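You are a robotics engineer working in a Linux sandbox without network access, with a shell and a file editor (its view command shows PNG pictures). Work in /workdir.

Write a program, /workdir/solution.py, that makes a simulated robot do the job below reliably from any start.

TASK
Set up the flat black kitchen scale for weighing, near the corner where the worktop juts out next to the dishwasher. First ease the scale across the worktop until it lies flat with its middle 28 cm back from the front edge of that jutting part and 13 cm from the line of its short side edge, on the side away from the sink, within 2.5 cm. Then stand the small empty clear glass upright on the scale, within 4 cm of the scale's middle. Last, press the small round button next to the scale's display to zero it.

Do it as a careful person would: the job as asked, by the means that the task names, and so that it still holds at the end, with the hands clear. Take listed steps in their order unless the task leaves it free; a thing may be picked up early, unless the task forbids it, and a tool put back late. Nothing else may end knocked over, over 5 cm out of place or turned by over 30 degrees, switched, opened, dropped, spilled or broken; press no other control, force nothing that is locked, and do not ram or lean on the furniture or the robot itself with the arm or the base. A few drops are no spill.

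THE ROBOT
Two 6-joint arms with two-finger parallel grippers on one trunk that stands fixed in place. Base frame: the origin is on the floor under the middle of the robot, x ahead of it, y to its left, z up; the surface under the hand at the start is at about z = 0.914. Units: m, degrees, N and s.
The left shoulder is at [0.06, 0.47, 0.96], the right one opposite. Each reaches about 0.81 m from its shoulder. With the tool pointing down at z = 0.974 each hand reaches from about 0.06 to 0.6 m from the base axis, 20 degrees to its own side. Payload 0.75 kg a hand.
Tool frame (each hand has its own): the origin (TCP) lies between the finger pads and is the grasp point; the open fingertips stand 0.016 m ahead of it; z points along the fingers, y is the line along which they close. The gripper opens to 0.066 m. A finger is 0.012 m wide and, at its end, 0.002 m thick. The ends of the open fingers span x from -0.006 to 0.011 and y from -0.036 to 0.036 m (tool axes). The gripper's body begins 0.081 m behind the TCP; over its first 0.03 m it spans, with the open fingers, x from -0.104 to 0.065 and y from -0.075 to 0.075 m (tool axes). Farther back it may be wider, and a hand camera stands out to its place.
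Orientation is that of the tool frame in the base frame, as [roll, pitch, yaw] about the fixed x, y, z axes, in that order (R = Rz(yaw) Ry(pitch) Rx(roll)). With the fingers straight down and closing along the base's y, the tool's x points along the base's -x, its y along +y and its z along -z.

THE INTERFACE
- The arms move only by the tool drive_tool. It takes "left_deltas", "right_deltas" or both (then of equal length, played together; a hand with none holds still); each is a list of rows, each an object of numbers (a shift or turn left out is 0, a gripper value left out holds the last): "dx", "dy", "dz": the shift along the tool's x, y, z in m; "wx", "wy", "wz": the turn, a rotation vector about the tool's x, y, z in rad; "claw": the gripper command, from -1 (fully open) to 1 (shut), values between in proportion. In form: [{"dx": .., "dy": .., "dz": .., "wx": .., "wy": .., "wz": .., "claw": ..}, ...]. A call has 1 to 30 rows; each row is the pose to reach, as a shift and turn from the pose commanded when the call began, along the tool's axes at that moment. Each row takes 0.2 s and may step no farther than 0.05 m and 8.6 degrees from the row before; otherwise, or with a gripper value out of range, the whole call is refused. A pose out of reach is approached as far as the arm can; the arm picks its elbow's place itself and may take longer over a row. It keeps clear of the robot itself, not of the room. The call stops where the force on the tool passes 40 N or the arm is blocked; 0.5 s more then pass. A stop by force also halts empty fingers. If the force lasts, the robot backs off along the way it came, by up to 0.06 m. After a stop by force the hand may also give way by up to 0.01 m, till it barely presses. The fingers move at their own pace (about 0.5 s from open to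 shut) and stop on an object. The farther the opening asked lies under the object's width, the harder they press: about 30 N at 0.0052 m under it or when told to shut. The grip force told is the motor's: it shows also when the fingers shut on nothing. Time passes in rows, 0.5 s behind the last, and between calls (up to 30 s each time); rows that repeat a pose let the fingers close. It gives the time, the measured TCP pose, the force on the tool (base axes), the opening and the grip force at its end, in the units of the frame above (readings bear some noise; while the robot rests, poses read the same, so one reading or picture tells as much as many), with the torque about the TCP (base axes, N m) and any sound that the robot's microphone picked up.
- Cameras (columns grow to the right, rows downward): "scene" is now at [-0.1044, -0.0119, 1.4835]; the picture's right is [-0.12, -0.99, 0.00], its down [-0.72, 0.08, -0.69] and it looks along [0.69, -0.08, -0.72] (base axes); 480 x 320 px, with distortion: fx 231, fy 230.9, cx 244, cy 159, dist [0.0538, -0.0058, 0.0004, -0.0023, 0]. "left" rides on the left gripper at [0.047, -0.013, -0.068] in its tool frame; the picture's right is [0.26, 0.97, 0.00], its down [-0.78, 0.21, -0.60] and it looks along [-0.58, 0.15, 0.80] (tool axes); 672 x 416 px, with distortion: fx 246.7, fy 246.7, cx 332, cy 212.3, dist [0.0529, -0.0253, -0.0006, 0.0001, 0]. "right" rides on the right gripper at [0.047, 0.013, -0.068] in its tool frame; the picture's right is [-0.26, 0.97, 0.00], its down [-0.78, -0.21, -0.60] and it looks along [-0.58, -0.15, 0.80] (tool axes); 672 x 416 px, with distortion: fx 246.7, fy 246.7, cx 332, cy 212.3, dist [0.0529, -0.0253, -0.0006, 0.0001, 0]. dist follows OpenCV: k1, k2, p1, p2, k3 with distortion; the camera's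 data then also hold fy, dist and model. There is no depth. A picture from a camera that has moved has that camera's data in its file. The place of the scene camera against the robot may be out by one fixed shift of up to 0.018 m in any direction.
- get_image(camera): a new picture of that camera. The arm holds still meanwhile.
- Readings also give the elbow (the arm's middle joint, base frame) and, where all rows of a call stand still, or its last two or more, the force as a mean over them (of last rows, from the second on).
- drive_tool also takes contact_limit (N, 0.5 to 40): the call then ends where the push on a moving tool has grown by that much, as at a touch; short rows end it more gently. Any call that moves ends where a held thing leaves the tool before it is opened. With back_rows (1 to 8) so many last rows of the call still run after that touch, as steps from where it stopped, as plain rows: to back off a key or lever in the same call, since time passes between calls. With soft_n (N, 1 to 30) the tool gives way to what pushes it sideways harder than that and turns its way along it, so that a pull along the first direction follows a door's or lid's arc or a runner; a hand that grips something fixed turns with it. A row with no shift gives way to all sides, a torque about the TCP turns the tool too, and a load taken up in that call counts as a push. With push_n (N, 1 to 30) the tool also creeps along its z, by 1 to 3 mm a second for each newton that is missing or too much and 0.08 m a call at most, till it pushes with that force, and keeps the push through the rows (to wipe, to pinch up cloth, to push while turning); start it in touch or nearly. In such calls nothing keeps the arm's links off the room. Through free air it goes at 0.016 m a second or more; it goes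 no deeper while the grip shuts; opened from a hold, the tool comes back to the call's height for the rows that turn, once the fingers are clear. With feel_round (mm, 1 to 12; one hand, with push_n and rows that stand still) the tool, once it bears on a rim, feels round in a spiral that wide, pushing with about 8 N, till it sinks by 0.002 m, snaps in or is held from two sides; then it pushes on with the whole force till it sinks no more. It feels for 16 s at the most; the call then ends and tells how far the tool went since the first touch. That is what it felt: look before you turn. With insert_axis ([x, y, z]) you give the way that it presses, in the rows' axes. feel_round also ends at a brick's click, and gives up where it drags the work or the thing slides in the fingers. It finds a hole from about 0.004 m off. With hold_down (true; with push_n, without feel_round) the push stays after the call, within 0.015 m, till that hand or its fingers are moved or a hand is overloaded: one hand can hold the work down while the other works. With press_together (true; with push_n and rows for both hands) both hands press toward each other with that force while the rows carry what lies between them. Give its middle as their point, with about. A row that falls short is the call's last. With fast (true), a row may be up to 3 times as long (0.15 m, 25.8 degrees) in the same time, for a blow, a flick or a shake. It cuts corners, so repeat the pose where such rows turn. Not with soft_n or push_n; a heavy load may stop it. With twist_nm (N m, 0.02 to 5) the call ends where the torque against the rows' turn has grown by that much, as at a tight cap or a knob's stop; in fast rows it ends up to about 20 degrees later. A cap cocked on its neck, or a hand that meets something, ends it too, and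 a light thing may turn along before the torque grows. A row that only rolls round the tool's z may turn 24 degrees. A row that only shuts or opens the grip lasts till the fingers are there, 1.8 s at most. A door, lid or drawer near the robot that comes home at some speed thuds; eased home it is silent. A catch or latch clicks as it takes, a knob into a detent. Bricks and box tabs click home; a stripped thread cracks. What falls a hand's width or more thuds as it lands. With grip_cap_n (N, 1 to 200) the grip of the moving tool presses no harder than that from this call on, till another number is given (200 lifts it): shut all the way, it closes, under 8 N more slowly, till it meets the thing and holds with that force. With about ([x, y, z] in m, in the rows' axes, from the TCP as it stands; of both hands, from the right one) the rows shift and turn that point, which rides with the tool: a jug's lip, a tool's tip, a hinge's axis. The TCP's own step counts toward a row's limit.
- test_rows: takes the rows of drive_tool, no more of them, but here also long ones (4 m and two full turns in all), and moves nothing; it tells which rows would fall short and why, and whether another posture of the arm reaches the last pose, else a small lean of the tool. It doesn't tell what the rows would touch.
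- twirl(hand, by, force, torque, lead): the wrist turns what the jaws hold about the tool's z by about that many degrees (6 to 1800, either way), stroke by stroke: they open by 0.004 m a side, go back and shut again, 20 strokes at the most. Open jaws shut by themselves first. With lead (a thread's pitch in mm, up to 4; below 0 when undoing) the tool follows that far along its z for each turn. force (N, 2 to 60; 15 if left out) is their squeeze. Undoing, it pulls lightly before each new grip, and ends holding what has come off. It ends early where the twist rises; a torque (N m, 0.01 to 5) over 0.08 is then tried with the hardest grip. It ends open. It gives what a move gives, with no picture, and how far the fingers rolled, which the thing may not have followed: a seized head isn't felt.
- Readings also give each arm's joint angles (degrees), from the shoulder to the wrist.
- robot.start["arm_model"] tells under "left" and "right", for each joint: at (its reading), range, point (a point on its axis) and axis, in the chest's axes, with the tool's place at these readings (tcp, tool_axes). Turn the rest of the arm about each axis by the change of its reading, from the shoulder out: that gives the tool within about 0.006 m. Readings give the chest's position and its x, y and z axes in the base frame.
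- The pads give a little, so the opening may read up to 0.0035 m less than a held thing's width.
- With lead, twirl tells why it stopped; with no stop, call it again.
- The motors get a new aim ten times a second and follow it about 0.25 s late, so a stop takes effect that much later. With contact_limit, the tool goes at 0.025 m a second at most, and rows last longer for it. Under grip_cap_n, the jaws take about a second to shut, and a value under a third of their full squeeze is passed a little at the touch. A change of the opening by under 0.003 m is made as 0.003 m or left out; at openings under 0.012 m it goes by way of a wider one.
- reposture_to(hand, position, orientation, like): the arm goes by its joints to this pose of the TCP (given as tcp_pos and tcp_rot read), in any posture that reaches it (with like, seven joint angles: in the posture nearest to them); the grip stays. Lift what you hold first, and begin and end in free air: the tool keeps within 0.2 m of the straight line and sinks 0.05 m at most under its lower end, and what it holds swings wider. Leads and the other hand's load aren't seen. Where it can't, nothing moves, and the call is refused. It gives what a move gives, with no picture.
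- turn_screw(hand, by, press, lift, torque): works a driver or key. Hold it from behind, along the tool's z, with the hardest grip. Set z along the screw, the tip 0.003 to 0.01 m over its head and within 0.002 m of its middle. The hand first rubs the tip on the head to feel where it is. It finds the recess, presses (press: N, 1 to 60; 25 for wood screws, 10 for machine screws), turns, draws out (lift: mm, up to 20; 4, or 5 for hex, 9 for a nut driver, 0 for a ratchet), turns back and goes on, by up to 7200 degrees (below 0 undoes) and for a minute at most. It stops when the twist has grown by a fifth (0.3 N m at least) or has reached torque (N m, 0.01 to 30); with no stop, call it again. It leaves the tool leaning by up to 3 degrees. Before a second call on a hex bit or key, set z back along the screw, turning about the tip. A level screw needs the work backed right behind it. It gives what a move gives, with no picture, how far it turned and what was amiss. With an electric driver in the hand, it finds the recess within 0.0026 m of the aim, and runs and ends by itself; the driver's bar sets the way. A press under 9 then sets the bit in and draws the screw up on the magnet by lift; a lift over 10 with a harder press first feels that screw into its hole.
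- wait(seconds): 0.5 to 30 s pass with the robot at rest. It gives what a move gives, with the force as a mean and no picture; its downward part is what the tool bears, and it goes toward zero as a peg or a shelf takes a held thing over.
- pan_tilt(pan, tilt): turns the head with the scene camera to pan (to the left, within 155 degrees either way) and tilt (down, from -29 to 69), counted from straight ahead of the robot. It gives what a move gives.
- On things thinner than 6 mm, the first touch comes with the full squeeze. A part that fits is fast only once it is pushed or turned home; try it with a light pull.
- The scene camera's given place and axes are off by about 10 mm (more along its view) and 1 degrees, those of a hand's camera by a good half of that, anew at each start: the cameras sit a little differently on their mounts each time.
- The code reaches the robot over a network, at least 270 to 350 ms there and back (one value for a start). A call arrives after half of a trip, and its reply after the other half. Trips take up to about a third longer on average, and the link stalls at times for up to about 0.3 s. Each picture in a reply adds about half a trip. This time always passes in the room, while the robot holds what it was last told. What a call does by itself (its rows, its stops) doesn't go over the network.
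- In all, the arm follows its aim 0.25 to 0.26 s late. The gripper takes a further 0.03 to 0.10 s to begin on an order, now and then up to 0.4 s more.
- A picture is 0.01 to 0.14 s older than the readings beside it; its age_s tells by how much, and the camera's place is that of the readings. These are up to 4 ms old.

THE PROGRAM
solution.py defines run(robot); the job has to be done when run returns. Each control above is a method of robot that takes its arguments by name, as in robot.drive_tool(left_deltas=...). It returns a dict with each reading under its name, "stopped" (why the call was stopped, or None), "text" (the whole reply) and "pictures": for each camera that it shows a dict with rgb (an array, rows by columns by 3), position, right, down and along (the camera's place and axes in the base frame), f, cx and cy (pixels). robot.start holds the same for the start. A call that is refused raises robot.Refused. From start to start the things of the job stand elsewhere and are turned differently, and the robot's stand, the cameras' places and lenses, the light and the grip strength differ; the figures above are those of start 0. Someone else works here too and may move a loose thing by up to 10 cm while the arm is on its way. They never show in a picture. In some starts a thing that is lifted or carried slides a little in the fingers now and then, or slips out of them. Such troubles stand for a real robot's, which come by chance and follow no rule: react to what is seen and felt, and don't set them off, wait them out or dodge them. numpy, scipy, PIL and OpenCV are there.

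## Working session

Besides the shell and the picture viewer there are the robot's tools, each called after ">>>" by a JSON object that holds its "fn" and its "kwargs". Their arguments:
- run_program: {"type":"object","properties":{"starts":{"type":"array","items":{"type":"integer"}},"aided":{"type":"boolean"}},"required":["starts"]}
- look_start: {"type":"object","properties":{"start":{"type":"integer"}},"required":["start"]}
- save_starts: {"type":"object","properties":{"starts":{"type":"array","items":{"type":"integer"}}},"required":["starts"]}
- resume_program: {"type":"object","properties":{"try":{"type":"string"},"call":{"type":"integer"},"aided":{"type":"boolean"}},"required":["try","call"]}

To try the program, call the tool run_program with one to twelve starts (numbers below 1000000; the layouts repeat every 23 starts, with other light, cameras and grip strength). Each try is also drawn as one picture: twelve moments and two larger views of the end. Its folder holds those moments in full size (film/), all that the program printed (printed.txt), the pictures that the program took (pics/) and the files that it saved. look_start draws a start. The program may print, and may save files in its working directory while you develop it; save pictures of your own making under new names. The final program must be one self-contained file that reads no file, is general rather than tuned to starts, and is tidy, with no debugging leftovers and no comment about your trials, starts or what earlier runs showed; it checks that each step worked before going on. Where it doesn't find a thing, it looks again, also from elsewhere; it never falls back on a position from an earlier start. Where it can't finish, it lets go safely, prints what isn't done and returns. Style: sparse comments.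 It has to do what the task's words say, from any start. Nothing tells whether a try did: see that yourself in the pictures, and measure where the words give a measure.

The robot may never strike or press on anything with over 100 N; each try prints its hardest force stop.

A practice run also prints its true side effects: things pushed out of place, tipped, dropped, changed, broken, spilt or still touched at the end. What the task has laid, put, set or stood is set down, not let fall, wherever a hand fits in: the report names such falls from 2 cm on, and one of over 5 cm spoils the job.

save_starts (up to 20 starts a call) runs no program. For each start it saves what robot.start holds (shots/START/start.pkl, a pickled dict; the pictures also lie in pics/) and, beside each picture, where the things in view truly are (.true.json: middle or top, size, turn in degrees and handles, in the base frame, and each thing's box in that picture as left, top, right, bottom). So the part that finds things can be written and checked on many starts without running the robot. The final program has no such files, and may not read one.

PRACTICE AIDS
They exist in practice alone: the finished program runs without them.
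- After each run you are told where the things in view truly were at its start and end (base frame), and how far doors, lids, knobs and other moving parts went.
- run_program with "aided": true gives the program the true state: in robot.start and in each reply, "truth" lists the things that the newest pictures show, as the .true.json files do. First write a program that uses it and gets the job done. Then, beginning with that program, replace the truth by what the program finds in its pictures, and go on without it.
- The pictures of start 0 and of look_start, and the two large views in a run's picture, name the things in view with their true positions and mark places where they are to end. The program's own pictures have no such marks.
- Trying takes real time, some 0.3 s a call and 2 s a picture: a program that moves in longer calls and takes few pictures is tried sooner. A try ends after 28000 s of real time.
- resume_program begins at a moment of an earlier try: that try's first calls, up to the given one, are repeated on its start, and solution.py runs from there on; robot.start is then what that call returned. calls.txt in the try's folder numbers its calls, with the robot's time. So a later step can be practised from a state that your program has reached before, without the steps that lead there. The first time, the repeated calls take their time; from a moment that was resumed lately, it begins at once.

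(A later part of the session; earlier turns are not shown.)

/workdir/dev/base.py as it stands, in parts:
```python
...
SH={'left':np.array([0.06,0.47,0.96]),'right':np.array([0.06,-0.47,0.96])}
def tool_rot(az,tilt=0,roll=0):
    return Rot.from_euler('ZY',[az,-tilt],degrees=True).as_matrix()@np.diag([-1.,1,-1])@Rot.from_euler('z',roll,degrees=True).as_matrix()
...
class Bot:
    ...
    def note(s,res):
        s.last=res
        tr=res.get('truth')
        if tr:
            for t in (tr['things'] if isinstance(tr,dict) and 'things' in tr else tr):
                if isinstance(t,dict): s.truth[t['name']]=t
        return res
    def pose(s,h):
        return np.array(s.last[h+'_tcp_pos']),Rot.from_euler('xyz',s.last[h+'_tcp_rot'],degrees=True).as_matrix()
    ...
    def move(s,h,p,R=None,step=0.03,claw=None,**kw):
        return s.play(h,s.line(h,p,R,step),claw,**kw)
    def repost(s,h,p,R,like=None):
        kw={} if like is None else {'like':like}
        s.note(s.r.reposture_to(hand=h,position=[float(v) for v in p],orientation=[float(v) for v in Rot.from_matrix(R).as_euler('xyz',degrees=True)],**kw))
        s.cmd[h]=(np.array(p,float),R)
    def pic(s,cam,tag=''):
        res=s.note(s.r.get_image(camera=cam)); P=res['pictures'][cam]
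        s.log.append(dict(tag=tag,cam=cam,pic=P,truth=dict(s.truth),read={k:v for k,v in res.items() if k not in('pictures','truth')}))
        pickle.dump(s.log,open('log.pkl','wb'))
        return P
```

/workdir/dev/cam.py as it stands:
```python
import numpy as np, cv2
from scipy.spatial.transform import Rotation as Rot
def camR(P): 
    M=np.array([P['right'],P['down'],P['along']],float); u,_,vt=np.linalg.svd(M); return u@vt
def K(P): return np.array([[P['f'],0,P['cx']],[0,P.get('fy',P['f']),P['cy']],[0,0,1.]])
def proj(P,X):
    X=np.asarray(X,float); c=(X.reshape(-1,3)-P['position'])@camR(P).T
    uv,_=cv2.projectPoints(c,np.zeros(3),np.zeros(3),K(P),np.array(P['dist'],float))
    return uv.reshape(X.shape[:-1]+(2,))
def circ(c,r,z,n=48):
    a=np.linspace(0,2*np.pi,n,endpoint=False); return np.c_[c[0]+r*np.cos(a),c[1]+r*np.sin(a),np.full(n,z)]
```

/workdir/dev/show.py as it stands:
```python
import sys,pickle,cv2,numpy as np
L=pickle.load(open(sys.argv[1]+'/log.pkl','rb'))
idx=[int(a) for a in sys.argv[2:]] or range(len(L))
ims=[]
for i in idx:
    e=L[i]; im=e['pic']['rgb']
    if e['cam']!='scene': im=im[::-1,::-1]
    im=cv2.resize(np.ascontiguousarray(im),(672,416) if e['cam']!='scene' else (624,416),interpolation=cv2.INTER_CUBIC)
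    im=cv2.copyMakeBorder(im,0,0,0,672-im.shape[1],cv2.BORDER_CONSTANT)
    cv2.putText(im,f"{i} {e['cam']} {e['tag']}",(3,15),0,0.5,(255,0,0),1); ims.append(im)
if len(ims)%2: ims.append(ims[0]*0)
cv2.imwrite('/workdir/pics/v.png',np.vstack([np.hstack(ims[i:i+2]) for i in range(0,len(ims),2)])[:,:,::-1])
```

View /workdir/pics/v.png

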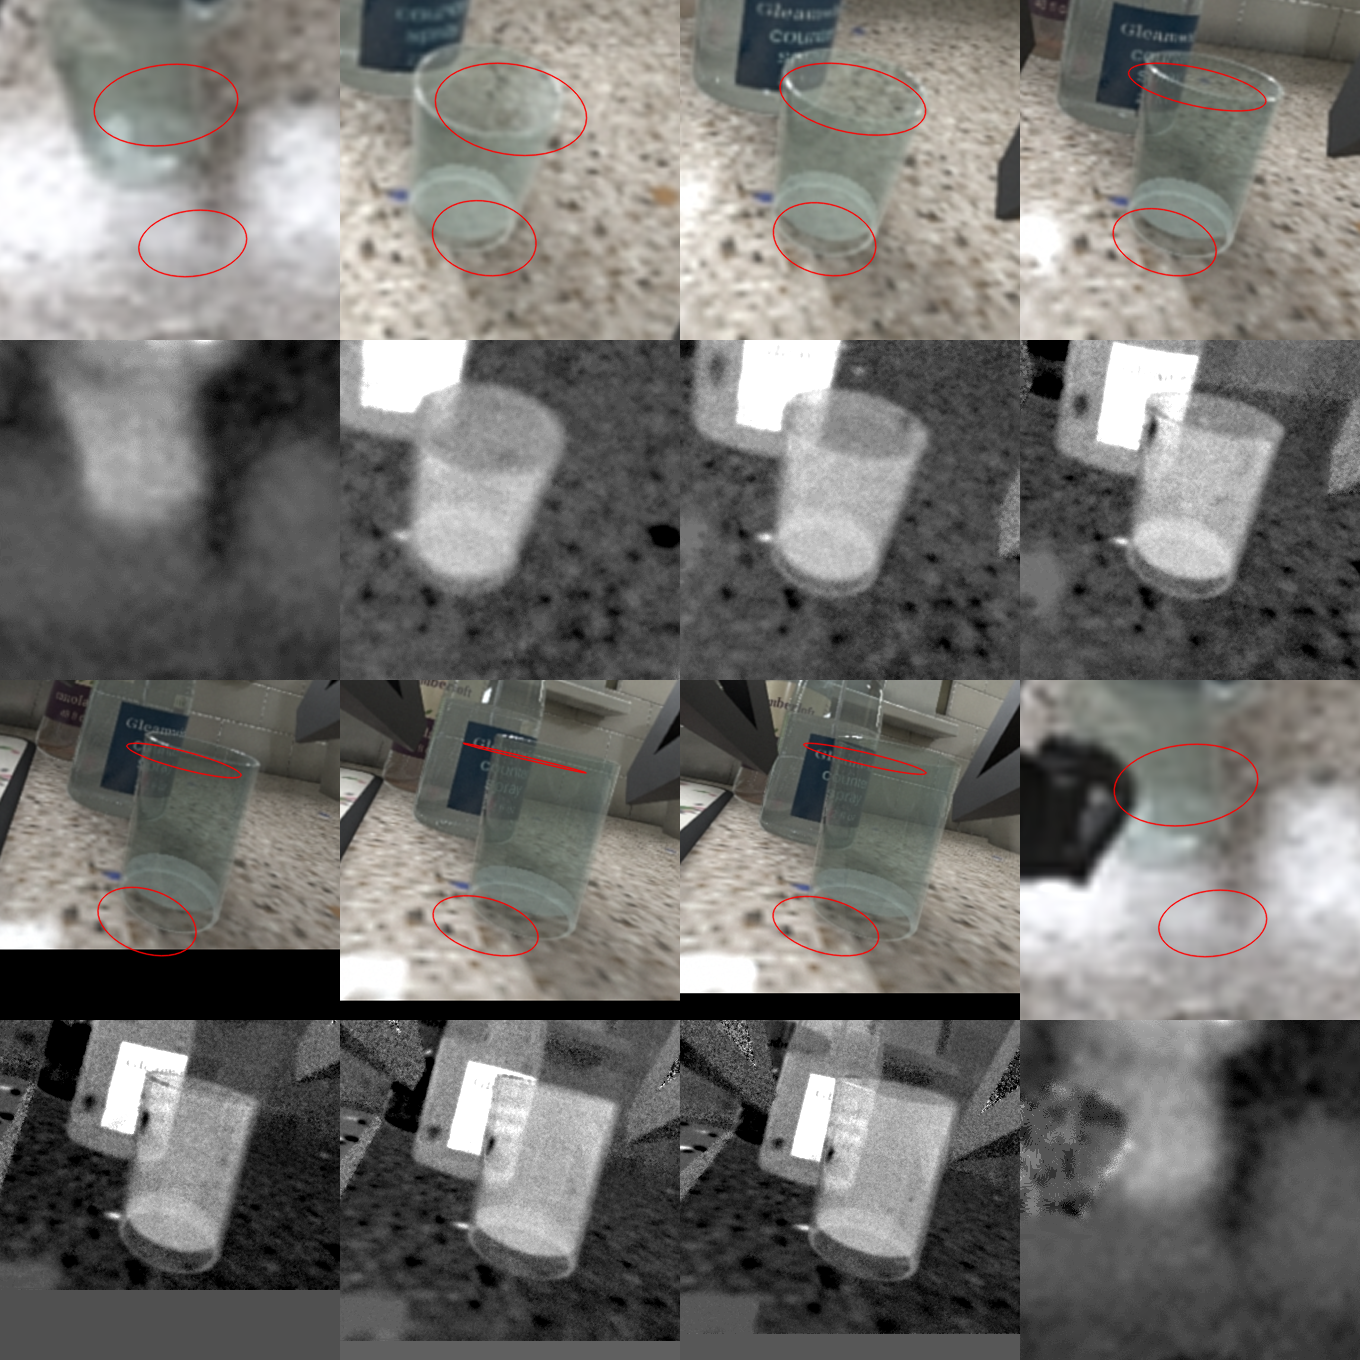

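```bash
cd /workdir; cat >> dev/base.py <<'E'
def ik(h,p,R):
    w=np.asarray(p)-0.1997*R[:,2]-SH[h]; az=np.arctan2(w[1],w[0]); r=np.hypot(w[0],w[1]); d=min(np.hypot(r,w[2]),0.6058)
    a,b=0.3059,0.3; el=np.arctan2(r,w[2])
    u=el-np.arccos((a*a+d*d-b*b)/(2*a*d)); f=el+np.arccos((b*b+d*d-a*a)/(2*b*d))
    F=Rot.from_euler('ZY',[az,f]).as_matrix()
    e=Rot.from_matrix(F.T@R).as_euler('ZYZ',degrees=True)
    if abs(e[0])>90: e=np.array([e[0]-180*np.sign(e[0]),-e[1],e[2]-180*np.sign(e[2])])
    sg=-1 if h=='left' else 1
    q2=np.degrees(u)-11.31
    return np.array([sg*np.degrees(az),q2,np.degrees(f)-q2,sg*e[0],e[1],sg*e[2]])
def qerr(b,h):
    q=np.delete(np.array(b.last[h+'_joint angles']),2)
    return np.round(q-ik(h,*b.cmd[h]),1)
def brief(b,h,tag=''):
    p,R=b.pose(h)
    print(f"{tag:8s} t{b.last['clock']:6.1f}",p,'e',np.round((p-b.cmd[h][0])*1000).astype(int),'dq',qerr(b,h),'F',np.round(b.last[h+'_contact_force']).astype(int),b.last['stopped'] or '')
E
cat > dev/e2.py <<'E'
def run(robot):
    b=Bot(robot)
    for h in SH: print(ik(h,*b.pose(h)).round(1),b.last[h+'_joint angles'])
    h='right'
    R=tool_rot(0,0)
    b.repost(h,[0.29,-0.25,1.02],R); brief(b,h,'repost')
    for k in range(3):
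        b.note(robot.wait(seconds=1.5)); brief(b,h,'wait')
    b.move(h,[0.29,-0.25,0.96]); brief(b,h,'down')
    b.note(robot.wait(seconds=2)); brief(b,h,'wait')
    for k in range(1,5):
        b.move(h,[0.29+0.025*k,-0.25,0.96]); brief(b,h,'fwd')
    for k in range(3,-1,-1):
        b.move(h,[0.29+0.025*k,-0.25,0.96]); brief(b,h,'back')
    for k in range(1,5):
        b.move(h,[0.29,-0.25,0.96+0.003*k]); brief(b,h,'up3')
    for k in range(3,-16,-1):
        b.move(h,[0.29,-0.25,0.96+0.003*k]); brief(b,h,'dn3')
    b.move(h,[0.29,-0.25,0.98]); brief(b,h,'up')
    for lim in (3,6,12):
        b.move(h,[0.29,-0.25,0.90],step=0.004,contact_limit=lim); brief(b,h,'touch%d'%lim); print([l for l in b.last['text'].split('\n') if not l.startswith(('left','right_','chest','head'))])
        b.move(h,b.cmd[h][0]+[0,0,0.04]); brief(b,h,'up')
E
cat dev/base.py dev/e2.py > solution.py
```

```text
(no output)
```

>>> {"fn": "run_program", "kwargs": {"starts": [0]}}

```text
start 0: the program ran to its end; ended at 56 s after 44 calls; force stops 1, the hardest at 46 N; side effects: none; picture: runs/005_start0/film.png
truly, at the start (base frame, m): kitchen scale middle [0.443, -0.05, 0.923], turned -90.0 degrees; near end of the bench top [0.655, -0.045, 0.914], turned -90.0 degrees; juice glass middle [0.614, 0.191, 0.952], turned -112.0 degrees; kitchen scale tare button middle [0.357, -0.105, 0.933], slid to -0.0 (shut 0.0, open 0.002); dishwasher start button middle [0.377, 0.182, 0.808], slid to -0.0 (shut 0.0, open 0.003); dishwasher quick button middle [0.377, 0.24, 0.808], slid to -0.0 (shut 0.0, open 0.003); dishwasher power button middle [0.377, 0.298, 0.808], slid to -0.0 (shut 0.0, open 0.003); used dinner plate middle [0.615, -0.36, 0.926], turned -90.0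 degrees; cutlery drawer middle [0.526, -0.289, 0.751], slid to 0.0 (shut 0.0, open 0.59); spray trigger middle [0.715, 0.165, 1.144], turned to -0.0 degrees (shut 0.0, open 22.0)
truly, at the end (base frame, m): kitchen scale middle [0.443, -0.05, 0.923], turned -90.0 degrees; near end of the bench top [0.655, -0.045, 0.914], turned -90.0 degrees; juice glass middle [0.614, 0.191, 0.952], turned -112.0 degrees; kitchen scale tare button middle [0.357, -0.105, 0.933], slid to -0.0 (shut 0.0, open 0.002); dishwasher start button middle [0.377, 0.182, 0.808], slid to -0.0 (shut 0.0, open 0.003); dishwasher quick button middle [0.377, 0.24, 0.808], slid to -0.0 (shut 0.0, open 0.003); dishwasher power button middle [0.377, 0.298, 0.808], slid to -0.0 (shut 0.0, open 0.003); used dinner plate middle [0.615, -0.36, 0.926], turned -90.0 degrees; cutlery drawer middle [0.526, -0.289, 0.751], slid to 0.0 (shut 0.0, open 0.59)
truly, parts that move: kitchen scale tare button slides from 0 (shut) to 2 (open) mm: -0 at the start, -0 to -0 on the way, -0 at the end; dishwasher start button slides from 0 (shut) to 3 (open) mm: -0 at the start, -0 to -0 on the way, -0 at the end; dishwasher quick button slides from 0 (shut) to 3 (open) mm: -0 at the start, -0 to -0 on the way, -0 at the end; dishwasher power button slides from 0 (shut) to 3 (open) mm: -0 at the start, -0 to -0 on the way, -0 at the end; cutlery drawer slides from 0 (shut) to 590 (open) mm: 0 at the start, 0 to 0 on the way, 0 at the end; spray trigger turns from 0 (shut) to 22 (open) degrees: -0 at the start, -0 to -0 on the way, -0 at the end; utensil drawer slides from 0 (shut) to 590 (open) mm: 0 at the start, 0 to 0 on the way, 0 at the end
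 e [ 1  1 10] dq [-0.1 -1.  -0.9  0.2  1.3 -0.9] F [-1 -2 32] 
dn3      t  44.7 [ 0.2906 -0.2494  0.9307] e [ 1  1 13] dq [-0.1 -1.6 -0.8  0.2  1.3 -1. ] F [-1 -3 39] 
dn3      t  46.0 [ 0.2903 -0.2501  0.931 ] e [0 0 0] dq [-0.   0.1 -0.1 -0.   0.  -0. ] F [-3 -4  0] stopped in row 1 (right hand): the force on the tool passed its limit at 46 N (the readings are from after the stop); the commanded pose is now the measured one
up       t  47.2 [ 0.2899 -0.2507  0.97  ] e [  0  -1 -10] dq [-0.1  1.3  0.6 -0.  -0.8 -0. ] F [ 1  1 -9] 
touch3   t  48.6 [ 0.2906 -0.2495  0.9705] e [0 0 0] dq [ 0.   0.1 -0.1  0.1 -0.   0. ] F [1 4 2] stopped in row 3 (right hand): the force on the tool changed by as much as was asked; the commanded pose now lies on the row's line, as far along as the tool got
['clock: 48.6', "right joints allow a turn about the tool's z of: [130.0, -210.0]", 'stops so far: 1, the hardest at 46 N', "stopped in row 3 (right hand): the force on the tool changed by as much as was asked; the commanded pose now lies on the row's line, as far along as the tool got"]
up       t  49.9 [ 0.289  -0.2497  1.0011] e [-2  0 -9] dq [ 0.2  0.5  1.3 -0.  -1.2  0.3] F [ 3  1 -8] 
touch6   t  51.4 [ 0.2902 -0.2484  0.9993] e [0 0 0] dq [-0.   0.1 -0.1  0.   0.  -0.1] F [6 5 0] stopped in row 3 (right hand): the force on the tool changed by as much as was asked; the commanded pose now lies on the row's line, as far along as the tool got
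['clock: 51.4', "right joints allow a turn about the tool's z of: [130.0, -210.0]", 'stops so far: 1, the hardest at 46 N', "stopped in row 3 (right hand): the force on the tool changed by as much as was asked; the commanded pose now lies on the row's line, as far along as the tool got"]
up       t  52.7 [ 0.2899 -0.2488  1.0318] e [ 0  0 -7] dq [-0.   0.7  0.7  0.  -0.5 -0.1] F [ 2  3 -8] 
touch12  t  54.2 [ 0.2901 -0.2485  1.0299] e [0 0 0] dq [ 0.   0.1 -0.1 -0.   0.1 -0.1] F [5 6 3] stopped in row 3 (right hand): the force on the tool changed by as much as was asked; the commanded pose now lies on the row's line, as far along as the tool got
['clock: 54.2', "right joints allow a turn about the tool's z of: [130.0, -210.0]", 'stops so far: 1, the hardest at 46 N', "stopped in row 3 (right hand): the force on the tool changed by as much as was asked; the commanded pose now lies on the row's line, as far along as the tool got"]
up       t  55.4 [ 0.2895 -0.2497  1.0632] e [-1 -1 -7] dq [ 0.  -0.1  1.4 -0.  -1.1 -0.1] F [ 3  2 -8]
```

```bash
cd /workdir; head -36 runs/005_start0/printed.txt | cut -c1-140
```

```text
[ 6.010e+01  1.410e+01  6.550e+01 -1.000e-01  1.009e+02  6.010e+01] [60.1, 14.3, 0.0, 65.3, 0.0, 101.1, 60.1]
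[50.2  7.  75.2 -0.1 98.4 50.1] [50.1, 7.2, 0.0, 75.0, 0.0, 98.4, 50.0]
repost   t   1.6 [ 0.2907 -0.2484  1.0108] e [ 1  2 -9] dq [ 0.1  2.  -0.4  0.1  0.6  0.2] F [11 10  3] 
wait     t   3.9 [ 0.29   -0.2492  1.0103] e [  0   1 -10] dq [ 0.1  1.9 -0.2  0.1  0.5  0.2] F [ 9 11  1] 
wait     t   6.2 [ 0.2899 -0.2495  1.0103] e [  0   1 -10] dq [-0.   1.9 -0.1  0.1  0.4  0.2] F [9 9 2] 
wait     t   8.6 [ 0.2898 -0.2496  1.0104] e [  0   0 -10] dq [-0.   1.8 -0.1  0.1  0.4  0.2] F [8 7 1] 
down     t  10.0 [ 0.2892 -0.2505  0.9613] e [-1 -1  1] dq [-0.  -0.  -0.3  0.1  0.6 -0. ] F [-1  1  6] 
wait     t  12.8 [ 0.289  -0.2509  0.9596] e [-1 -1  0] dq [-0.   0.1 -0.1  0.1  0.3 -0. ] F [-1  0  6] 
fwd      t  13.9 [ 0.3112 -0.2517  0.9565] e [-4 -2 -3] dq [ 0.1 -0.   0.7  0.1 -0.1  0.1] F [-9 -7 -4] 
fwd      t  15.0 [ 0.3352 -0.2514  0.9566] e [-5 -1 -3] dq [ 0.2 -0.1  0.8  0.1 -0.   0.2] F [-10  -7  -4] 
fwd      t  16.0 [ 0.3611 -0.2519  0.9561] e [-4 -2 -4] dq [ 0.1 -0.   0.8  0.1 -0.2  0.1] F [-11  -8  -3] 
fwd      t  17.1 [ 0.3855 -0.2509  0.9557] e [-5 -1 -4] dq [ 0.2  0.1  0.8  0.1 -0.1  0.2] F [-12  -8  -3] 
back     t  18.2 [ 0.366  -0.2512  0.9465] e [  1  -1 -13] dq [-0.3  2.5 -0.5  0.1  0.5 -0.3] F [14  9  0] 
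back     t  19.2 [ 0.3413 -0.2514  0.9474] e [  1  -1 -13] dq [-0.4  2.4 -0.5  0.1  0.5 -0.4] F [13  9  0] 
back     t  20.2 [ 0.3167 -0.2515  0.9492] e [  2  -2 -11] dq [-0.4  2.3 -0.5  0.1  0.5 -0.4] F [12 10  0] 
back     t  21.2 [ 0.2923 -0.2514  0.9503] e [  2  -1 -10] dq [-0.5  2.3 -0.6  0.1  0.5 -0.5] F [11  9  1] 
up3      t  22.3 [ 0.2902 -0.2514  0.9516] e [  0  -1 -11] dq [-0.2  2.   0.   0.1 -0.  -0.2] F [ 8  7 -6] 
up3      t  23.4 [ 0.2888 -0.2524  0.953 ] e [ -1  -2 -13] dq [-0.2  2.1  0.2  0.1  0.1 -0.2] F [  1   2 -10] 
up3      t  24.4 [ 0.2888 -0.2525  0.9554] e [ -1  -3 -14] dq [-0.2  2.1  0.4  0.1  0.  -0.2] F [  3   1 -10] 
up3      t  25.4 [ 0.2889 -0.252   0.9583] e [ -1  -2 -14] dq [-0.2  2.1  0.4  0.1 -0.1 -0.2] F [  2   1 -10] 
dn3      t  26.5 [ 0.289  -0.2517  0.9586] e [ -1  -2 -10] dq [-0.2  1.9  0.   0.1  0.4 -0.2] F [ 7  5 -2] 
dn3      t  27.5 [ 0.2901 -0.2509  0.9581] e [ 0 -1 -8] dq [-0.2  1.7 -0.3  0.1  0.5 -0.2] F [10  8  2] 
dn3      t  28.6 [ 0.2898 -0.2512  0.9561] e [ 0 -1 -7] dq [-0.2  1.5 -0.3  0.1  0.6 -0.2] F [9 8 2] 
dn3      t  29.6 [ 0.2897 -0.2509  0.954 ] e [ 0 -1 -6] dq [-0.2  1.3 -0.2  0.1  0.4 -0.2] F [7 7 4] 
dn3      t  30.7 [ 0.2897 -0.2511  0.9522] e [ 0 -1 -5] dq [-0.1  1.1 -0.2  0.1  0.5 -0.2] F [6 6 4] 
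dn3      t  31.8 [ 0.2893 -0.2514  0.9499] e [-1 -1 -4] dq [-0.1  0.8 -0.1  0.1  0.4 -0.2] F [5 5 5] 
dn3      t  32.9 [ 0.2898 -0.2507  0.9491] e [ 0 -1 -2] dq [-0.1  0.6 -0.3  0.1  0.4 -0.2] F [3 3 5] 
dn3      t  34.0 [ 0.2897 -0.2509  0.9467] e [ 0 -1 -1] dq [-0.1  0.3 -0.2  0.1  0.3 -0.1] F [4 1 6] 
dn3      t  35.0 [ 0.2896 -0.2511  0.9446] e [ 0 -1  0] dq [-0.1  0.2 -0.1  0.1  0.4 -0.1] F [3 1 6] 
dn3      t  36.1 [ 0.2896 -0.2509  0.9428] e [ 0 -1  1] dq [-0.1 -0.  -0.1  0.1  0.4 -0.1] F [1 0 6] 
dn3      t  37.2 [ 0.2898 -0.2506  0.9398] e [ 0 -1  1] dq [-0.1  0.  -0.2  0.1  0.3 -0.1] F [1 0 7] 
dn3      t  38.2 [ 0.2901 -0.2502  0.936 ] e [0 0 0] dq [-0.1  0.2 -0.2  0.1  0.3 -0.1] F [ 2 -1  7] 
dn3      t  39.2 [ 0.2902 -0.2502  0.9332] e [0 0 0] dq [-0.1  0.1 -0.3  0.1  0.3 -0.1] F [ 1 -1  6] 
dn3      t  40.3 [ 0.29   -0.2502  0.9314] e [0 0 1] dq [-0.1 -0.  -0.2  0.1  0.5 -0.1] F [ 2  1 12] 
dn3      t  41.4 [ 0.2903 -0.2498  0.9312] e [0 0 4] dq [-0.1 -0.3 -0.6  0.2  0.7 -0.5] F [ 3  2 22] 
dn3      t  42.7 [ 0.2904 -0.2497  0.9311] e [0 0 7] dq [-0.1 -0.6 -0.7  0.2  1.1 -0.7] F [ 1  0 26] 
```

```bash
cd /workdir; cat > dev/e3.py <<'E'
def inplane(h,az,r,z,tilt,roll=0):
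    return np.array([SH[h][0]+r*np.cos(np.radians(az)),SH[h][1]+r*np.sin(np.radians(az)),z]),tool_rot(az,tilt,roll)
def run(robot):
    b=Bot(robot); rng=np.random.default_rng(int(abs(robot.start['left_tcp_pos'][1])*1e4)); D=[]
    for h,sg in (('left',1),('right',-1)):
        b.repost(h,*inplane(h,-sg*7,0.25,1.16,0))
    b.note(robot.pan_tilt(pan=0,tilt=45)); b.pic('scene','s0')
    for h,sg in (('left',1),('right',-1)):
        b.move(h,*inplane(h,-sg*45,0.45,1.1,10))
        for k in range(22):
            tilt=rng.uniform(0,68) if h=='left' else rng.uniform(0,35)
            r=rng.uniform(0.33,0.57)+0.2*np.sin(np.radians(tilt))
            q0=np.delete(np.array(b.last[h+'_joint angles']),2)
            b.move(h,*inplane(h,-sg*rng.uniform(42,58),r,rng.uniform(1.0,1.06),tilt,rng.uniform(-20,20)))
            D.append((h,q0,ik(h,*b.cmd[h]),np.delete(np.array(b.last[h+'_joint angles']),2)))
            if k%4==0: b.pic(h,'r')
        if h=='left':
            for tilt in (60,70):
                b.move(h,*inplane(h,-45,0.70,1.04,tilt))
                for r in (0.74,0.76,0.77,0.78,0.79,0.80):
                    b.move(h,*inplane(h,-45,r,1.0,tilt)); p=b.pose(h)[0]; print(tilt,r,np.hypot(*(p-SH[h])[:2]).round(3),p[2],b.last[h+'_joint angles'],b.last['stopped'])
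                b.repost(h,*inplane(h,-45,0.70,1.05,tilt))
            for tilt in (60,70,80):
                b.move(h,*inplane(h,-33,0.60,1.04,tilt)); b.move(h,*inplane(h,-33,0.60,1.0,tilt))
                for z in np.arange(0.992,0.92,-0.005):
                    b.move(h,*inplane(h,-33,0.60,z,tilt))
                    if b.pose(h)[0][2]-z>0.013: break
                brief(b,h,'low%d'%tilt)
                b.move(h,*inplane(h,-33,0.60,1.04,tilt))
        b.move(h,*inplane(h,-sg*45,0.45,1.16,10)); b.move(h,*inplane(h,-sg*7,0.25,1.16,0))
    pickle.dump(D,open('D.pkl','wb'))
E
cat dev/base.py dev/e3.py > solution.py
```

```text
(no output)
```

>>> {"fn": "run_program", "kwargs": {"starts": [14,5], "aided": true}}

```text
start 14: the program crashed; ended at 11 s after 7 calls; force stops 0; side effects: none; picture: runs/006_start14/film.png
truly, at the start (base frame, m): kitchen scale middle [0.375, -0.144, 0.923], turned -90.0 degrees; near end of the bench top [0.705, 0.005, 0.914], turned -90.0 degrees; juice glass middle [0.675, 0.259, 0.952], turned -98.0 degrees; kitchen scale tare button middle [0.289, -0.199, 0.933], slid to -0.0 (shut 0.0, open 0.002); dishwasher start button middle [0.427, 0.232, 0.808], slid to -0.0 (shut 0.0, open 0.003); dishwasher quick button middle [0.427, 0.29, 0.808], slid to -0.0 (shut 0.0, open 0.003); dishwasher power button middle [0.427, 0.348, 0.808], slid to -0.0 (shut 0.0, open 0.003); used dinner plate middle [0.665, -0.31, 0.926], turned -90.0 degrees
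truly, at the end (base frame, m): kitchen scale middle [0.375, -0.144, 0.923], turned -90.0 degrees; near end of the bench top [0.705, 0.005, 0.914], turned -90.0 degrees; juice glass middle [0.675, 0.259, 0.952], turned -98.0 degrees; kitchen scale tare button middle [0.289, -0.199, 0.933], slid to -0.0 (shut 0.0, open 0.002); dishwasher start button middle [0.427, 0.232, 0.808], slid to -0.0 (shut 0.0, open 0.003); dishwasher quick button middle [0.427, 0.29, 0.808], slid to -0.0 (shut 0.0, open 0.003); used cereal bowl middle [0.61, -0.55, 0.948], turned -90.0 degrees; dishwasher power button middle [0.427, 0.348, 0.808], slid to -0.0 (shut 0.0, open 0.003); used coffee mug middle [0.59, -0.71, 0.961], turned -130.0 degrees; used dinner plate middle [0.665, -0.31, 0.926], turned -90.0 degrees
truly, parts that move: kitchen scale tare button slides from 0 (shut) to 2 (open) mm: -0 at the start, -0 to -0 on the way, -0 at the end; dishwasher start button slides from 0 (shut) to 3 (open) mm: -0 at the start, -0 to -0 on the way, -0 at the end; dishwasher quick button slides from 0 (shut) to 3 (open) mm: -0 at the start, -0 to -0 on the way, -0 at the end; dishwasher power button slides from 0 (shut) to 3 (open) mm: -0 at the start, -0 to -0 on the way, -0 at the end; spray trigger turns from 0 (shut) to 22 (open) degrees: -0 at the start, -0 to -0 on the way, -0 at the end
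Traceback (most recent call last):
  File "solution.py", line 85, in run
    q0=np.delete(np.array(b.last[h+'_joint angles']),2)
                          ~~~~~~^^^^^^^^^^^^^^^^^^^
KeyError: 'left_joint angles'

start 5: the program crashed; ended at 11 s after 7 calls; force stops 0; side effects: none; picture: runs/006_start5/film.png
truly, at the start (base frame, m): kitchen scale middle [0.459, -0.079, 0.923], turned -90.0 degrees; near end of the bench top [0.755, -0.045, 0.914], turned -90.0 degrees; juice glass middle [0.633, 0.206, 0.952], turned -122.0 degrees; kitchen scale tare button middle [0.373, -0.134, 0.933], slid to -0.0 (shut 0.0, open 0.002); dishwasher start button middle [0.477, 0.182, 0.808], slid to -0.0 (shut 0.0, open 0.003); dishwasher quick button middle [0.477, 0.24, 0.808], slid to -0.0 (shut 0.0, open 0.003); dishwasher power button middle [0.477, 0.298, 0.808], slid to -0.0 (shut 0.0, open 0.003)
truly, at the end (base frame, m): kitchen scale middle [0.459, -0.079, 0.923], turned -90.0 degrees; near end of the bench top [0.755, -0.045, 0.914], turned -90.0 degrees; juice glass middle [0.633, 0.206, 0.952], turned -122.0 degrees; kitchen scale tare button middle [0.373, -0.134, 0.933], slid to -0.0 (shut 0.0, open 0.002); dishwasher start button middle [0.477, 0.182, 0.808], slid to -0.0 (shut 0.0, open 0.003); dishwasher quick button middle [0.477, 0.24, 0.808], slid to -0.0 (shut 0.0, open 0.003); dishwasher power button middle [0.477, 0.298, 0.808], slid to -0.0 (shut 0.0, open 0.003); used cereal bowl middle [0.66, -0.6, 0.948], turned -90.0 degrees
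truly, parts that move: kitchen scale tare button slides from 0 (shut) to 2 (open) mm: -0 at the start, -0 to -0 on the way, -0 at the end; dishwasher start button slides from 0 (shut) to 3 (open) mm: -0 at the start, -0 to -0 on the way, -0 at the end; dishwasher quick button slides from 0 (shut) to 3 (open) mm: -0 at the start, -0 to -0 on the way, -0 at the end; dishwasher power button slides from 0 (shut) to 3 (open) mm: -0 at the start, -0 to -0 on the way, -0 at the end; spray trigger turns from 0 (shut) to 22 (open) degrees: -0 at the start, -0 to -0 on the way, -0 at the end
Traceback (most recent call last):
  File "solution.py", line 85, in run
    q0=np.delete(np.array(b.last[h+'_joint angles']),2)
                          ~~~~~~^^^^^^^^^^^^^^^^^^^
KeyError: 'left_joint angles'
```

```bash
cd /workdir; python3 - <<'E'
s=open('dev/base.py').read()
s=s.replace("        s.last=res\n        tr","        s.last={**s.last,**res}\n        tr").replace("read={k:v for k,v in res.items() if k not in('pictures','truth')}","read={k:v for k,v in s.last.items() if k not in('pictures','truth')}")
open('dev/base.py','w').write(s)
import pickle
print(pickle.load(open('runs/006_start5/log.pkl','rb'))[0]['read'])
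E
cat dev/base.py dev/e3.py > solution.py
```

```text
{'stopped': None, 'text': 'taken', 'taken': ''}
```

>>> {"fn": "run_program", "kwargs": {"starts": [14,5], "aided": true}}

```text
start 14: the program ran to its end; ended at 188 s after 129 calls; force stops 0; side effects: none; picture: runs/007_start14/film.png
truly, at the start (base frame, m): kitchen scale middle [0.375, -0.144, 0.923], turned -90.0 degrees; near end of the bench top [0.705, 0.005, 0.914], turned -90.0 degrees; juice glass middle [0.675, 0.259, 0.952], turned -98.0 degrees; kitchen scale tare button middle [0.289, -0.199, 0.933], slid to -0.0 (shut 0.0, open 0.002); dishwasher start button middle [0.427, 0.232, 0.808], slid to -0.0 (shut 0.0, open 0.003); dishwasher quick button middle [0.427, 0.29, 0.808], slid to -0.0 (shut 0.0, open 0.003); dishwasher power button middle [0.427, 0.348, 0.808], slid to -0.0 (shut 0.0, open 0.003); used dinner plate middle [0.665, -0.31, 0.926], turned -90.0 degrees
truly, at the end (base frame, m): kitchen scale middle [0.375, -0.144, 0.923], turned -90.0 degrees; near end of the bench top [0.705, 0.005, 0.914], turned -90.0 degrees; juice glass middle [0.675, 0.259, 0.952], turned -98.0 degrees; kitchen scale tare button middle [0.289, -0.199, 0.933], slid to -0.0 (shut 0.0, open 0.002); salad spinner bowl middle [0.638, 0.492, 0.984], turned -90.0 degrees; salad spinner basket middle [0.638, 0.492, 0.977], turned -90.0 degrees; dishwasher power button middle [0.427, 0.348, 0.808], slid to -0.0 (shut 0.0, open 0.003); used cereal bowl middle [0.61, -0.55, 0.948], turned -90.0 degrees; dishwasher quick button middle [0.427, 0.29, 0.808], slid to -0.0 (shut 0.0, open 0.003); dishwasher start button middle [0.427, 0.232, 0.808], slid to -0.0 (shut 0.0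, open 0.003); used coffee mug middle [0.59, -0.71, 0.961], turned -130.0 degrees; striped tea towel middle [0.528, 0.748, 0.929], its own corners [[0.557, 0.855, 0.843], [0.364, 0.716, 0.861], [0.561, 0.65, 0.921], [0.426, 0.761, 0.941]], 25% lying open; used dinner plate middle [0.665, -0.31, 0.926], turned -90.0 degrees
truly, parts that move: kitchen scale tare button slides from 0 (shut) to 2 (open) mm: -0 at the start, -0 to -0 on the way, -0 at the end; dishwasher start button slides from 0 (shut) to 3 (open) mm: -0 at the start, -0 to -0 on the way, -0 at the end; dishwasher quick button slides from 0 (shut) to 3 (open) mm: -0 at the start, -0 to -0 on the way, -0 at the end; dishwasher power button slides from 0 (shut) to 3 (open) mm: -0 at the start, -0 to -0 on the way, -0 at the end; spray trigger turns from 0 (shut) to 22 (open) degrees: -0 at the start, -0 to -0 on the way, -0 at the end; cutlery drawer slides from 0 (shut) to 590 (open) mm: 0 at the start, 0 to 0 on the way, 0 at the end
60 0.74 0.735 0.9825 [41.5, 48.8, 0.0, 46.6, 7.1, 25.8, -13.5] None
60 0.76 0.755 0.9824 [41.5, 57.1, 0.0, 30.6, 5.4, 33.3, -11.6] None
60 0.77 0.763 0.9838 [41.5, 63.1, 0.0, 18.6, 4.6, 39.2, -10.6] None
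60 0.78 0.765 0.9831 [41.5, 65.5, 0.0, 14.2, 4.3, 41.0, -10.3] None
60 0.79 0.765 0.9814 [41.5, 65.9, 0.0, 13.6, 4.3, 41.3, -10.3] None
60 0.8 0.765 0.9815 [41.6, 65.9, 0.0, 13.5, 4.3, 41.3, -10.3] None
70 0.74 0.737 0.9864 [45.0, 46.4, 0.0, 56.0, 0.4, 9.0, -0.4] None
70 0.76 0.759 0.9866 [45.0, 52.6, 0.0, 44.2, 0.1, 14.5, -0.1] None
70 0.77 0.769 0.9865 [45.0, 56.8, 0.0, 36.1, 0.1, 18.4, -0.1] None
70 0.78 0.78 0.9891 [45.0, 62.5, 0.0, 24.5, 0.0, 23.9, 0.0] None
70 0.79 0.784 0.9861 [45.0, 67.7, 0.0, 14.6, 0.0, 29.0, 0.0] None
70 0.8 0.784 0.9859 [45.0, 67.9, 0.0, 14.3, 0.0, 29.1, 0.0] None
low60    t  97.9 [0.5637 0.1437 0.9278] e [0 0 6] dq [ 0.  -0.5 -0.2  2.1  0.5 -2. ] F [-2  0 14] 
low70    t 115.5 [0.5641 0.1429 0.9472] e [ 1  0 15] dq [ 0.  -1.3 -0.2 -0.2  0.2  0.2] F [-5  3 21] 
low80    t 129.9 [0.5635 0.1426 0.9632] e [ 0 -1 16] dq [-0.1 -1.4 -0.3 -0.7  0.4  0.6] F [-5  3 18]

start 5: the program ran to its end; ended at 184 s after 120 calls; force stops 3, the hardest at 49 N; side effects: none; picture: runs/007_start5/film.png
truly, at the start (base frame, m): kitchen scale middle [0.459, -0.079, 0.923], turned -90.0 degrees; near end of the bench top [0.755, -0.045, 0.914], turned -90.0 degrees; juice glass middle [0.633, 0.206, 0.952], turned -122.0 degrees; kitchen scale tare button middle [0.373, -0.134, 0.933], slid to -0.0 (shut 0.0, open 0.002); dishwasher start button middle [0.477, 0.182, 0.808], slid to -0.0 (shut 0.0, open 0.003); dishwasher quick button middle [0.477, 0.24, 0.808], slid to -0.0 (shut 0.0, open 0.003); dishwasher power button middle [0.477, 0.298, 0.808], slid to -0.0 (shut 0.0, open 0.003)
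truly, at the end (base frame, m): kitchen scale middle [0.459, -0.079, 0.923], turned -90.0 degrees; near end of the bench top [0.755, -0.045, 0.914], turned -90.0 degrees; juice glass middle [0.633, 0.206, 0.952], turned -122.0 degrees; kitchen scale tare button middle [0.373, -0.134, 0.933], slid to -0.0 (shut 0.0, open 0.002); spray trigger middle [0.815, 0.165, 1.144], turned to -0.0 degrees (shut 0.0, open 22.0); spray bottle middle [0.828, 0.193, 1.053], turned -115.0 degrees; salad spinner bowl middle [0.688, 0.442, 0.984], turned -90.0 degrees; salad spinner basket middle [0.688, 0.442, 0.977], turned -90.0 degrees; frying pan middle [0.799, 0.52, 0.986], turned 77.0 degrees; used cereal bowl middle [0.66, -0.6, 0.948], turned -90.0 degrees; printed drying mat middle [0.766, 0.503, 0.917], turned -90.0 degrees; cooking oil bottle middle [0.984, 0.23, 1.042], turned -152.0 degrees
truly, parts that move: kitchen scale tare button slides from 0 (shut) to 2 (open) mm: -0 at the start, -0 to -0 on the way, -0 at the end; dishwasher start button slides from 0 (shut) to 3 (open) mm: -0 at the start, -0 to -0 on the way, -0 at the end; dishwasher quick button slides from 0 (shut) to 3 (open) mm: -0 at the start, -0 to -0 on the way, -0 at the end; dishwasher power button slides from 0 (shut) to 3 (open) mm: -0 at the start, -0 to -0 on the way, -0 at the end; spray trigger turns from 0 (shut) to 22 (open) degrees: -0 at the start, -0 to -0 on the way, -0 at the end; cutlery drawer slides from 0 (shut) to 590 (open) mm: 0 at the start, 0 to 0 on the way, 0 at the end; dishwasher door turns from 0 (shut) to 88 (open) degrees: -0 at the start, -0 to -0 on the way, -0 at the end; utensil drawer slides from 0 (shut) to 590 (open) mm: 0 at the start, 0 to 0 on the way, 0 at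 the end
60 0.74 0.731 1.0243 [35.3, 42.3, 0.0, 62.1, -74.3, -7.3, 77.4] None
60 0.76 0.751 1.0299 [35.6, 47.2, 0.0, 52.0, -116.4, -7.2, 120.2] None
60 0.77 0.761 1.0328 [35.6, 50.0, 0.0, 46.0, -134.5, -9.1, 137.9] None
60 0.78 0.771 1.0362 [35.8, 53.4, 0.0, 38.8, -147.8, -12.0, 151.4] None
60 0.79 0.78 1.0391 [35.8, 57.9, 0.0, 29.6, -156.9, -16.3, 160.7] None
60 0.8 0.787 1.0367 [35.9, 65.2, 0.0, 15.3, -163.9, -23.2, 168.1] None
70 0.74 0.76 1.0015 [44.1, 70.3, 0.0, 1.2, -176.5, -48.4, 176.4] None
70 0.76 0.767 0.9986 [44.1, 71.4, 0.0, 1.2, -176.5, -44.4, 176.4] None
70 0.77 0.768 0.9983 [44.1, 71.4, 0.0, 1.2, -176.5, -44.3, 176.4] None
70 0.78 0.77 1.0029 [44.2, 71.4, 0.0, 1.3, -176.5, -42.7, 176.5] None
70 0.79 0.784 0.9652 [44.4, 69.6, 0.0, 13.9, -176.3, -29.5, 176.3] None
70 0.8 0.783 1.0013 [44.4, 66.6, 0.0, 14.8, -176.3, -28.6, 176.3] None
low60    t 102.3 [0.5635 0.1438 0.9267] e [0 1 5] dq [ 1.000e-01 -4.000e-01 -3.000e-01 -1.750e+02  1.300e+01  1.755e+02] F [-1 -2 12] 
low70    t 120.7 [0.5638 0.1418 0.9458] e [ 1 -1 14] dq [   0.7   -1.2   -0.3 -175.1   43.4  175.2] F [-2  2 17] 
low80    t 126.1 [0.5633 0.1418 1.0242] e [ 0 -1 32] dq [   0.7   -3.7   -2.6 -175.1   49.9  175.1] F [ 5 -2  5]
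```

```bash
cd /workdir; python3 - <<'E'
import pickle,numpy as np
np.set_printoptions(precision=1,suppress=True,linewidth=160)
for r in ('007_start14','007_start5'):
    D=pickle.load(open(f'runs/{r}/D.pkl','rb'))
    for h,q0,qc,q in D[:22]+(D[22:30] if '14' in r else []): print(h[0],qc,np.sign(q-q0).astype(int)[[0,1,2,4]],q-qc)
    print()
E
sed -n 5,12p runs/007_start14/calls.txt | cut -c1-200
```

```text
l [54.4 20.6 66.6  0.  75.2  3. ] [ 1  1 -1 -1] [-0.1  0.3  0.8 -0.   0.5  0.1]
l [56.7 16.2 78.5 -0.  49.6  6.8] [ 1 -1  1 -1] [-0.2  2.4  0.1  0.1  0.5 -0.4]
l [55.3 18.1 84.1 -0.  34.6  3.2] [-1 -1  1 -1] [ 0.   0.4  0.6  0.2  0.1 -0.3]
l [ 51.6   9.4  99.2   0.   28.2 -12.2] [-1 -1  1 -1] [ 0.1  2.3  0.1 -0.   0.1 -0.1]
l [44.8 30.  54.6  0.  68.3 18.2] [-1  1 -1  1] [ 0.2  0.3  1.1 -0.3 -0.3 -0.2]
l [48.5 38.6 50.6  0.  40.1  2.3] [ 1  1 -1 -1] [-0.2  0.6  0.6 -0.2  0.8  0.3]
l [50.1 36.2 36.7  0.  98.  -8.8] [ 1 -1 -1  1] [-0.4  1.5  1.5  0.1 -0.9 -0. ]
l [46.1 36.5 48.4  0.  48.  15.8] [-1 -1  1 -1] [ 0.2  0.6  0.2  0.2  0.4 -0.4]
l [50.   0.2 92.5  0.  73.3 -6.1] [ 1 -1  1  1] [-0.5  1.8  0.1  0.3 -0.5  0. ]
l [47.4 47.7 39.7 -0.  41.1 -9.8] [-1  1 -1 -1] [ 0.3  0.6  0.5 -0.3  0.7  0.5]
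l [49.4 33.7 49.   0.  64.5  5.4] [ 1 -1  1  1] [-0.   2.5  0.5 -0.4 -0.4  0.1]
l [53.3  6.1 98.8 -0.  29.5 -2.4] [ 1 -1  1 -1] [-0.4  2.3 -0.1  0.3  0.3 -0.6]
l [42.9 17.3 73.7 -0.  79.1 -2.6] [-1  1 -1  1] [ 0.2  0.3  0.9  0.2 -0.7  0.1]
l [49.5  1.7 97.4 -0.  76.4 -5.4] [ 1 -1  1 -1] [-0.1  2.   0.1 -0.2 -0.1  0. ]
l [43.5 16.1 92.9  0.   5.3  8.4] [-1  1 -1 -1] [ 0.1  0.3  0.6  3.9  0.7 -4. ]
l [42.7 56.5 13.4 -0.  69.  -1.1] [-1  1 -1  1] [ 0.3 -4.6 10.8  0.  -6.2  0.9]
l [50.  54.7 13.4 -0.  69.5 18.3] [ 1  1 -1  1] [-2.8  1.3  0.9  0.1 -0.8 -7.3]
l [ 55.2   4.  111.9   0.   -2.5   0.4] [ 1 -1  1 -1] [  -6.9    1.1    3.7  124.8   10.3 -133.6]
l [ 42.4   0.2 106.6   0.   41.8   6.6] [-1 -1 -1  1] [ -6.2   0.8   1.9   1.4  -2.5 -11.4]
l [56.  13.1 99.7  0.  12.9  3.3] [ 1  1 -1 -1] [ -6.   -1.2   5.6  22.1  -1.9 -30.7]
l [ 48.5   6.3 100.   -0.   35.6 -17.6] [-1 -1 -1  1] [ -5.3   1.6   3.3   2.6  -2.9 -10.9]
l [50.9 20.  71.7 -0.  71.8 -5.8] [ 1  1 -1  1] [-4.1 -1.9  6.2 -2.7 -4.1 -6.8]
r [ 49.2  14.7  81.4   0.   64.6 -14. ] [ 1  1  1 -1] [-0.2  0.4 -0.4 -0.2  0.6  0.2]
r [ 52.   23.3  61.7  -0.   78.3 -18.7] [ 1  1 -1  1] [-0.1  0.4  0.7  0.   0.2  0.3]
r [54.1 10.5 77.1 -0.  89.3  6.4] [ 1 -1  1  1] [-0.1  2.3 -0.6 -0.3  0.  -0.6]
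r [52.   5.  89.9  0.  63.1 17.8] [-1 -1  1 -1] [ 0.2  2.2 -0.6 -0.2  1.  -0.1]
r [57.7 36.9 38.1  0.  91.1  3.1] [ 1  1 -1  1] [-0.2  0.1  1.1 -0.  -0.1  0. ]
r [56.6  7.3 89.3  0.  80.8  9.2] [-1 -1  1 -1] [ 0.1  2.3  0.  -0.1 -0.3  0. ]
r [52.8 -0.4 97.5  0.  74.7 17.5] [-1 -1  1 -1] [ 0.2  2.2 -0.4 -0.1  0.4 -0.1]
r [53.9 22.2 62.2  0.  75.1  8.6] [ 1  1 -1  1] [-0.1  0.5  0.6 -0.2  0.3  0.1]

l [50.2  7.3 93.5  0.  60.2  8.8] [ 1 -1  1 -1] [-0.1  2.3 -0.2 -0.   0.6 -0. ]
l [42.5 39.  40.1  0.  85.1 -9.1] [-1  1 -1  1] [ 0.3  0.2  1.  -0.  -0.1  0.2]
l [43.2  6.  93.  -0.  60.7 15.7] [ 1 -1  1 -1] [-0.1  2.5 -0.7  0.1  0.8 -0.2]
l [47.8 26.1 76.2 -0.  20.4  3.9] [ 1  1 -1 -1] [-0.   0.5  0.8 -0.6  0.7  0.6]
l [ 49.6  -0.1  93.7   0.   80.9 -18.8] [ 1 -1  1  1] [-0.2  2.   0.2  0.3 -0.8  0.2]
l [ 48.8  12.6 104.5   0.   -4.8 -12.1] [-1  1  1 -1] [ 0.   0.1  0.5  4.4  0.9 -4.1]
l [54.8 40.2 44.2  0.  49.3  9.3] [ 1  1 -1  1] [ -5.6 -26.1  57.9   4.2 -50.2 -23.9]
l [ 47.9  16.2 101.    0.   -2.2   8.6] [-1  1  1 -1] [-15.3  -1.2  23.  -23.6 -43.9  -0.6]
l [ 51.4  56.1  13.4   0.   80.  -15.8] [ 1 -1 -1  1] [-10.1 -41.9  94.  -61.4 -84.5  50.1]
l [ 53.8  31.5  69.1  -0.   25.6 -19.4] [ 1  1  1 -1] [-11.9 -13.3  48.2 -14.4 -66.8   0.2]
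l [ 44.2  -1.5 105.3   0.   57.6   4.8] [-1 -1  1  1] [-26.3   7.2  41.8 -40.9 -85.2  16.7]
l [45.2 -2.6 95.3 -0.  81.4 -3.6] [-1 -1  1  1] [ -28.9   -7.2   55.9 -101.6  -95.9   76.4]
l [ 20.4  -1.9 141.4 -56.3 -23.1  41.1] [ 1  1 -1 -1] [-0.1  0.1 -0.1 -0.3 -0.   0.3]
l [ 21.3  -2.2 140.7 -57.9 -20.7  43.9] [ 1 -1 -1  1] [ 0.   0.  -0.  -0.2 -0.   0.1]
l [ 24.2  -2.7 138.  -72.4 -14.3  63.2] [ 1 -1 -1  1] [ 0.   0.1 -0.1 -0.1  0.2  0.2]
l [ 50.4  26.4  53.8   0.   95.4 -10.4] [ 1  1 -1 -1] [  -8.1  -19.6   39.7 -175.2 -155.2  176.8]
l [ 44.2   3.5 110.3   0.   18.5  18.3] [-1 -1  1  1] [ -7.6   0.5  18.6 -15.9 -35.3  18.2]
l [ 43.1  39.8  42.2   0.   84.2 -14. ] [-1  1 -1 -1] [  -8.5  -18.3   38.9 -171.4 -133.1  174.9]
l [53.3 28.3 54.7 -0.  92.4  3.4] [ 1 -1  1 -1] [ -10.7  -13.1   34.  -175.  -147.2  171.3]
l [51.1 -0.6 97.2  0.  79.  -7.9] [-1 -1  1  1] [ -13.3   -3.8   26.  -171.2 -119.5  165.3]
l [57.3 27.  70.2 -0.  27.5 -5.8] [ 1  1 -1  1] [ -9.6  -7.8  23.7 -40.4 -35.4  38.4]
l [55.6 34.7 58.8  0.  34.6  8.4] [-1  1 -1  1] [ -9.2  -9.9  25.7 -95.6 -40.   95.3]

5 8.8 s drive_tool
6 10.7 s drive_tool
7 11.0 s get_image
8 12.8 s drive_tool
9 14.2 s drive_tool
10 15.6 s drive_tool
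11 17.8 s drive_tool
12 18.1 s get_image
```

```bash
cd /workdir
cat > dev/v2.py <<'E'
import sys,pickle,json; sys.path.insert(0,'dev')
from cam import *
tiles=[]
for s in (0,3,5,8,13,17):
    d=pickle.load(open(f'shots/{s}/start.pkl','rb')); P=d['pictures']['scene']
    xs=np.arange(0.68,0.16,-0.0015); ys=np.arange(0.32,-0.38,-0.0015)
    X=np.stack(np.broadcast_arrays(xs[:,None],ys[None,:],0.914),-1); uv=proj(P,X).astype(np.float32)
    tiles.append(cv2.remap(P['rgb'],uv[...,0],uv[...,1],cv2.INTER_CUBIC))
a=np.vstack([np.hstack(tiles[:3]),np.hstack(tiles[3:])])
t2=[]
for s in (0,3,5,8):
    d=pickle.load(open(f'shots/{s}/start.pkl','rb')); 
    t2.append(cv2.resize(np.ascontiguousarray(d['pictures']['right']['rgb'][::-1,::-1][120:300,150:500]),None,fx=2,fy=2,interpolation=cv2.INTER_CUBIC))
b=np.vstack([np.hstack(t2[:2]),np.hstack(t2[2:])])
cv2.imwrite('pics/v.png',np.vstack([a[:,:1400],b])[:,:,::-1])
E
python3 dev/v2.py
```

```text
(no output)
```

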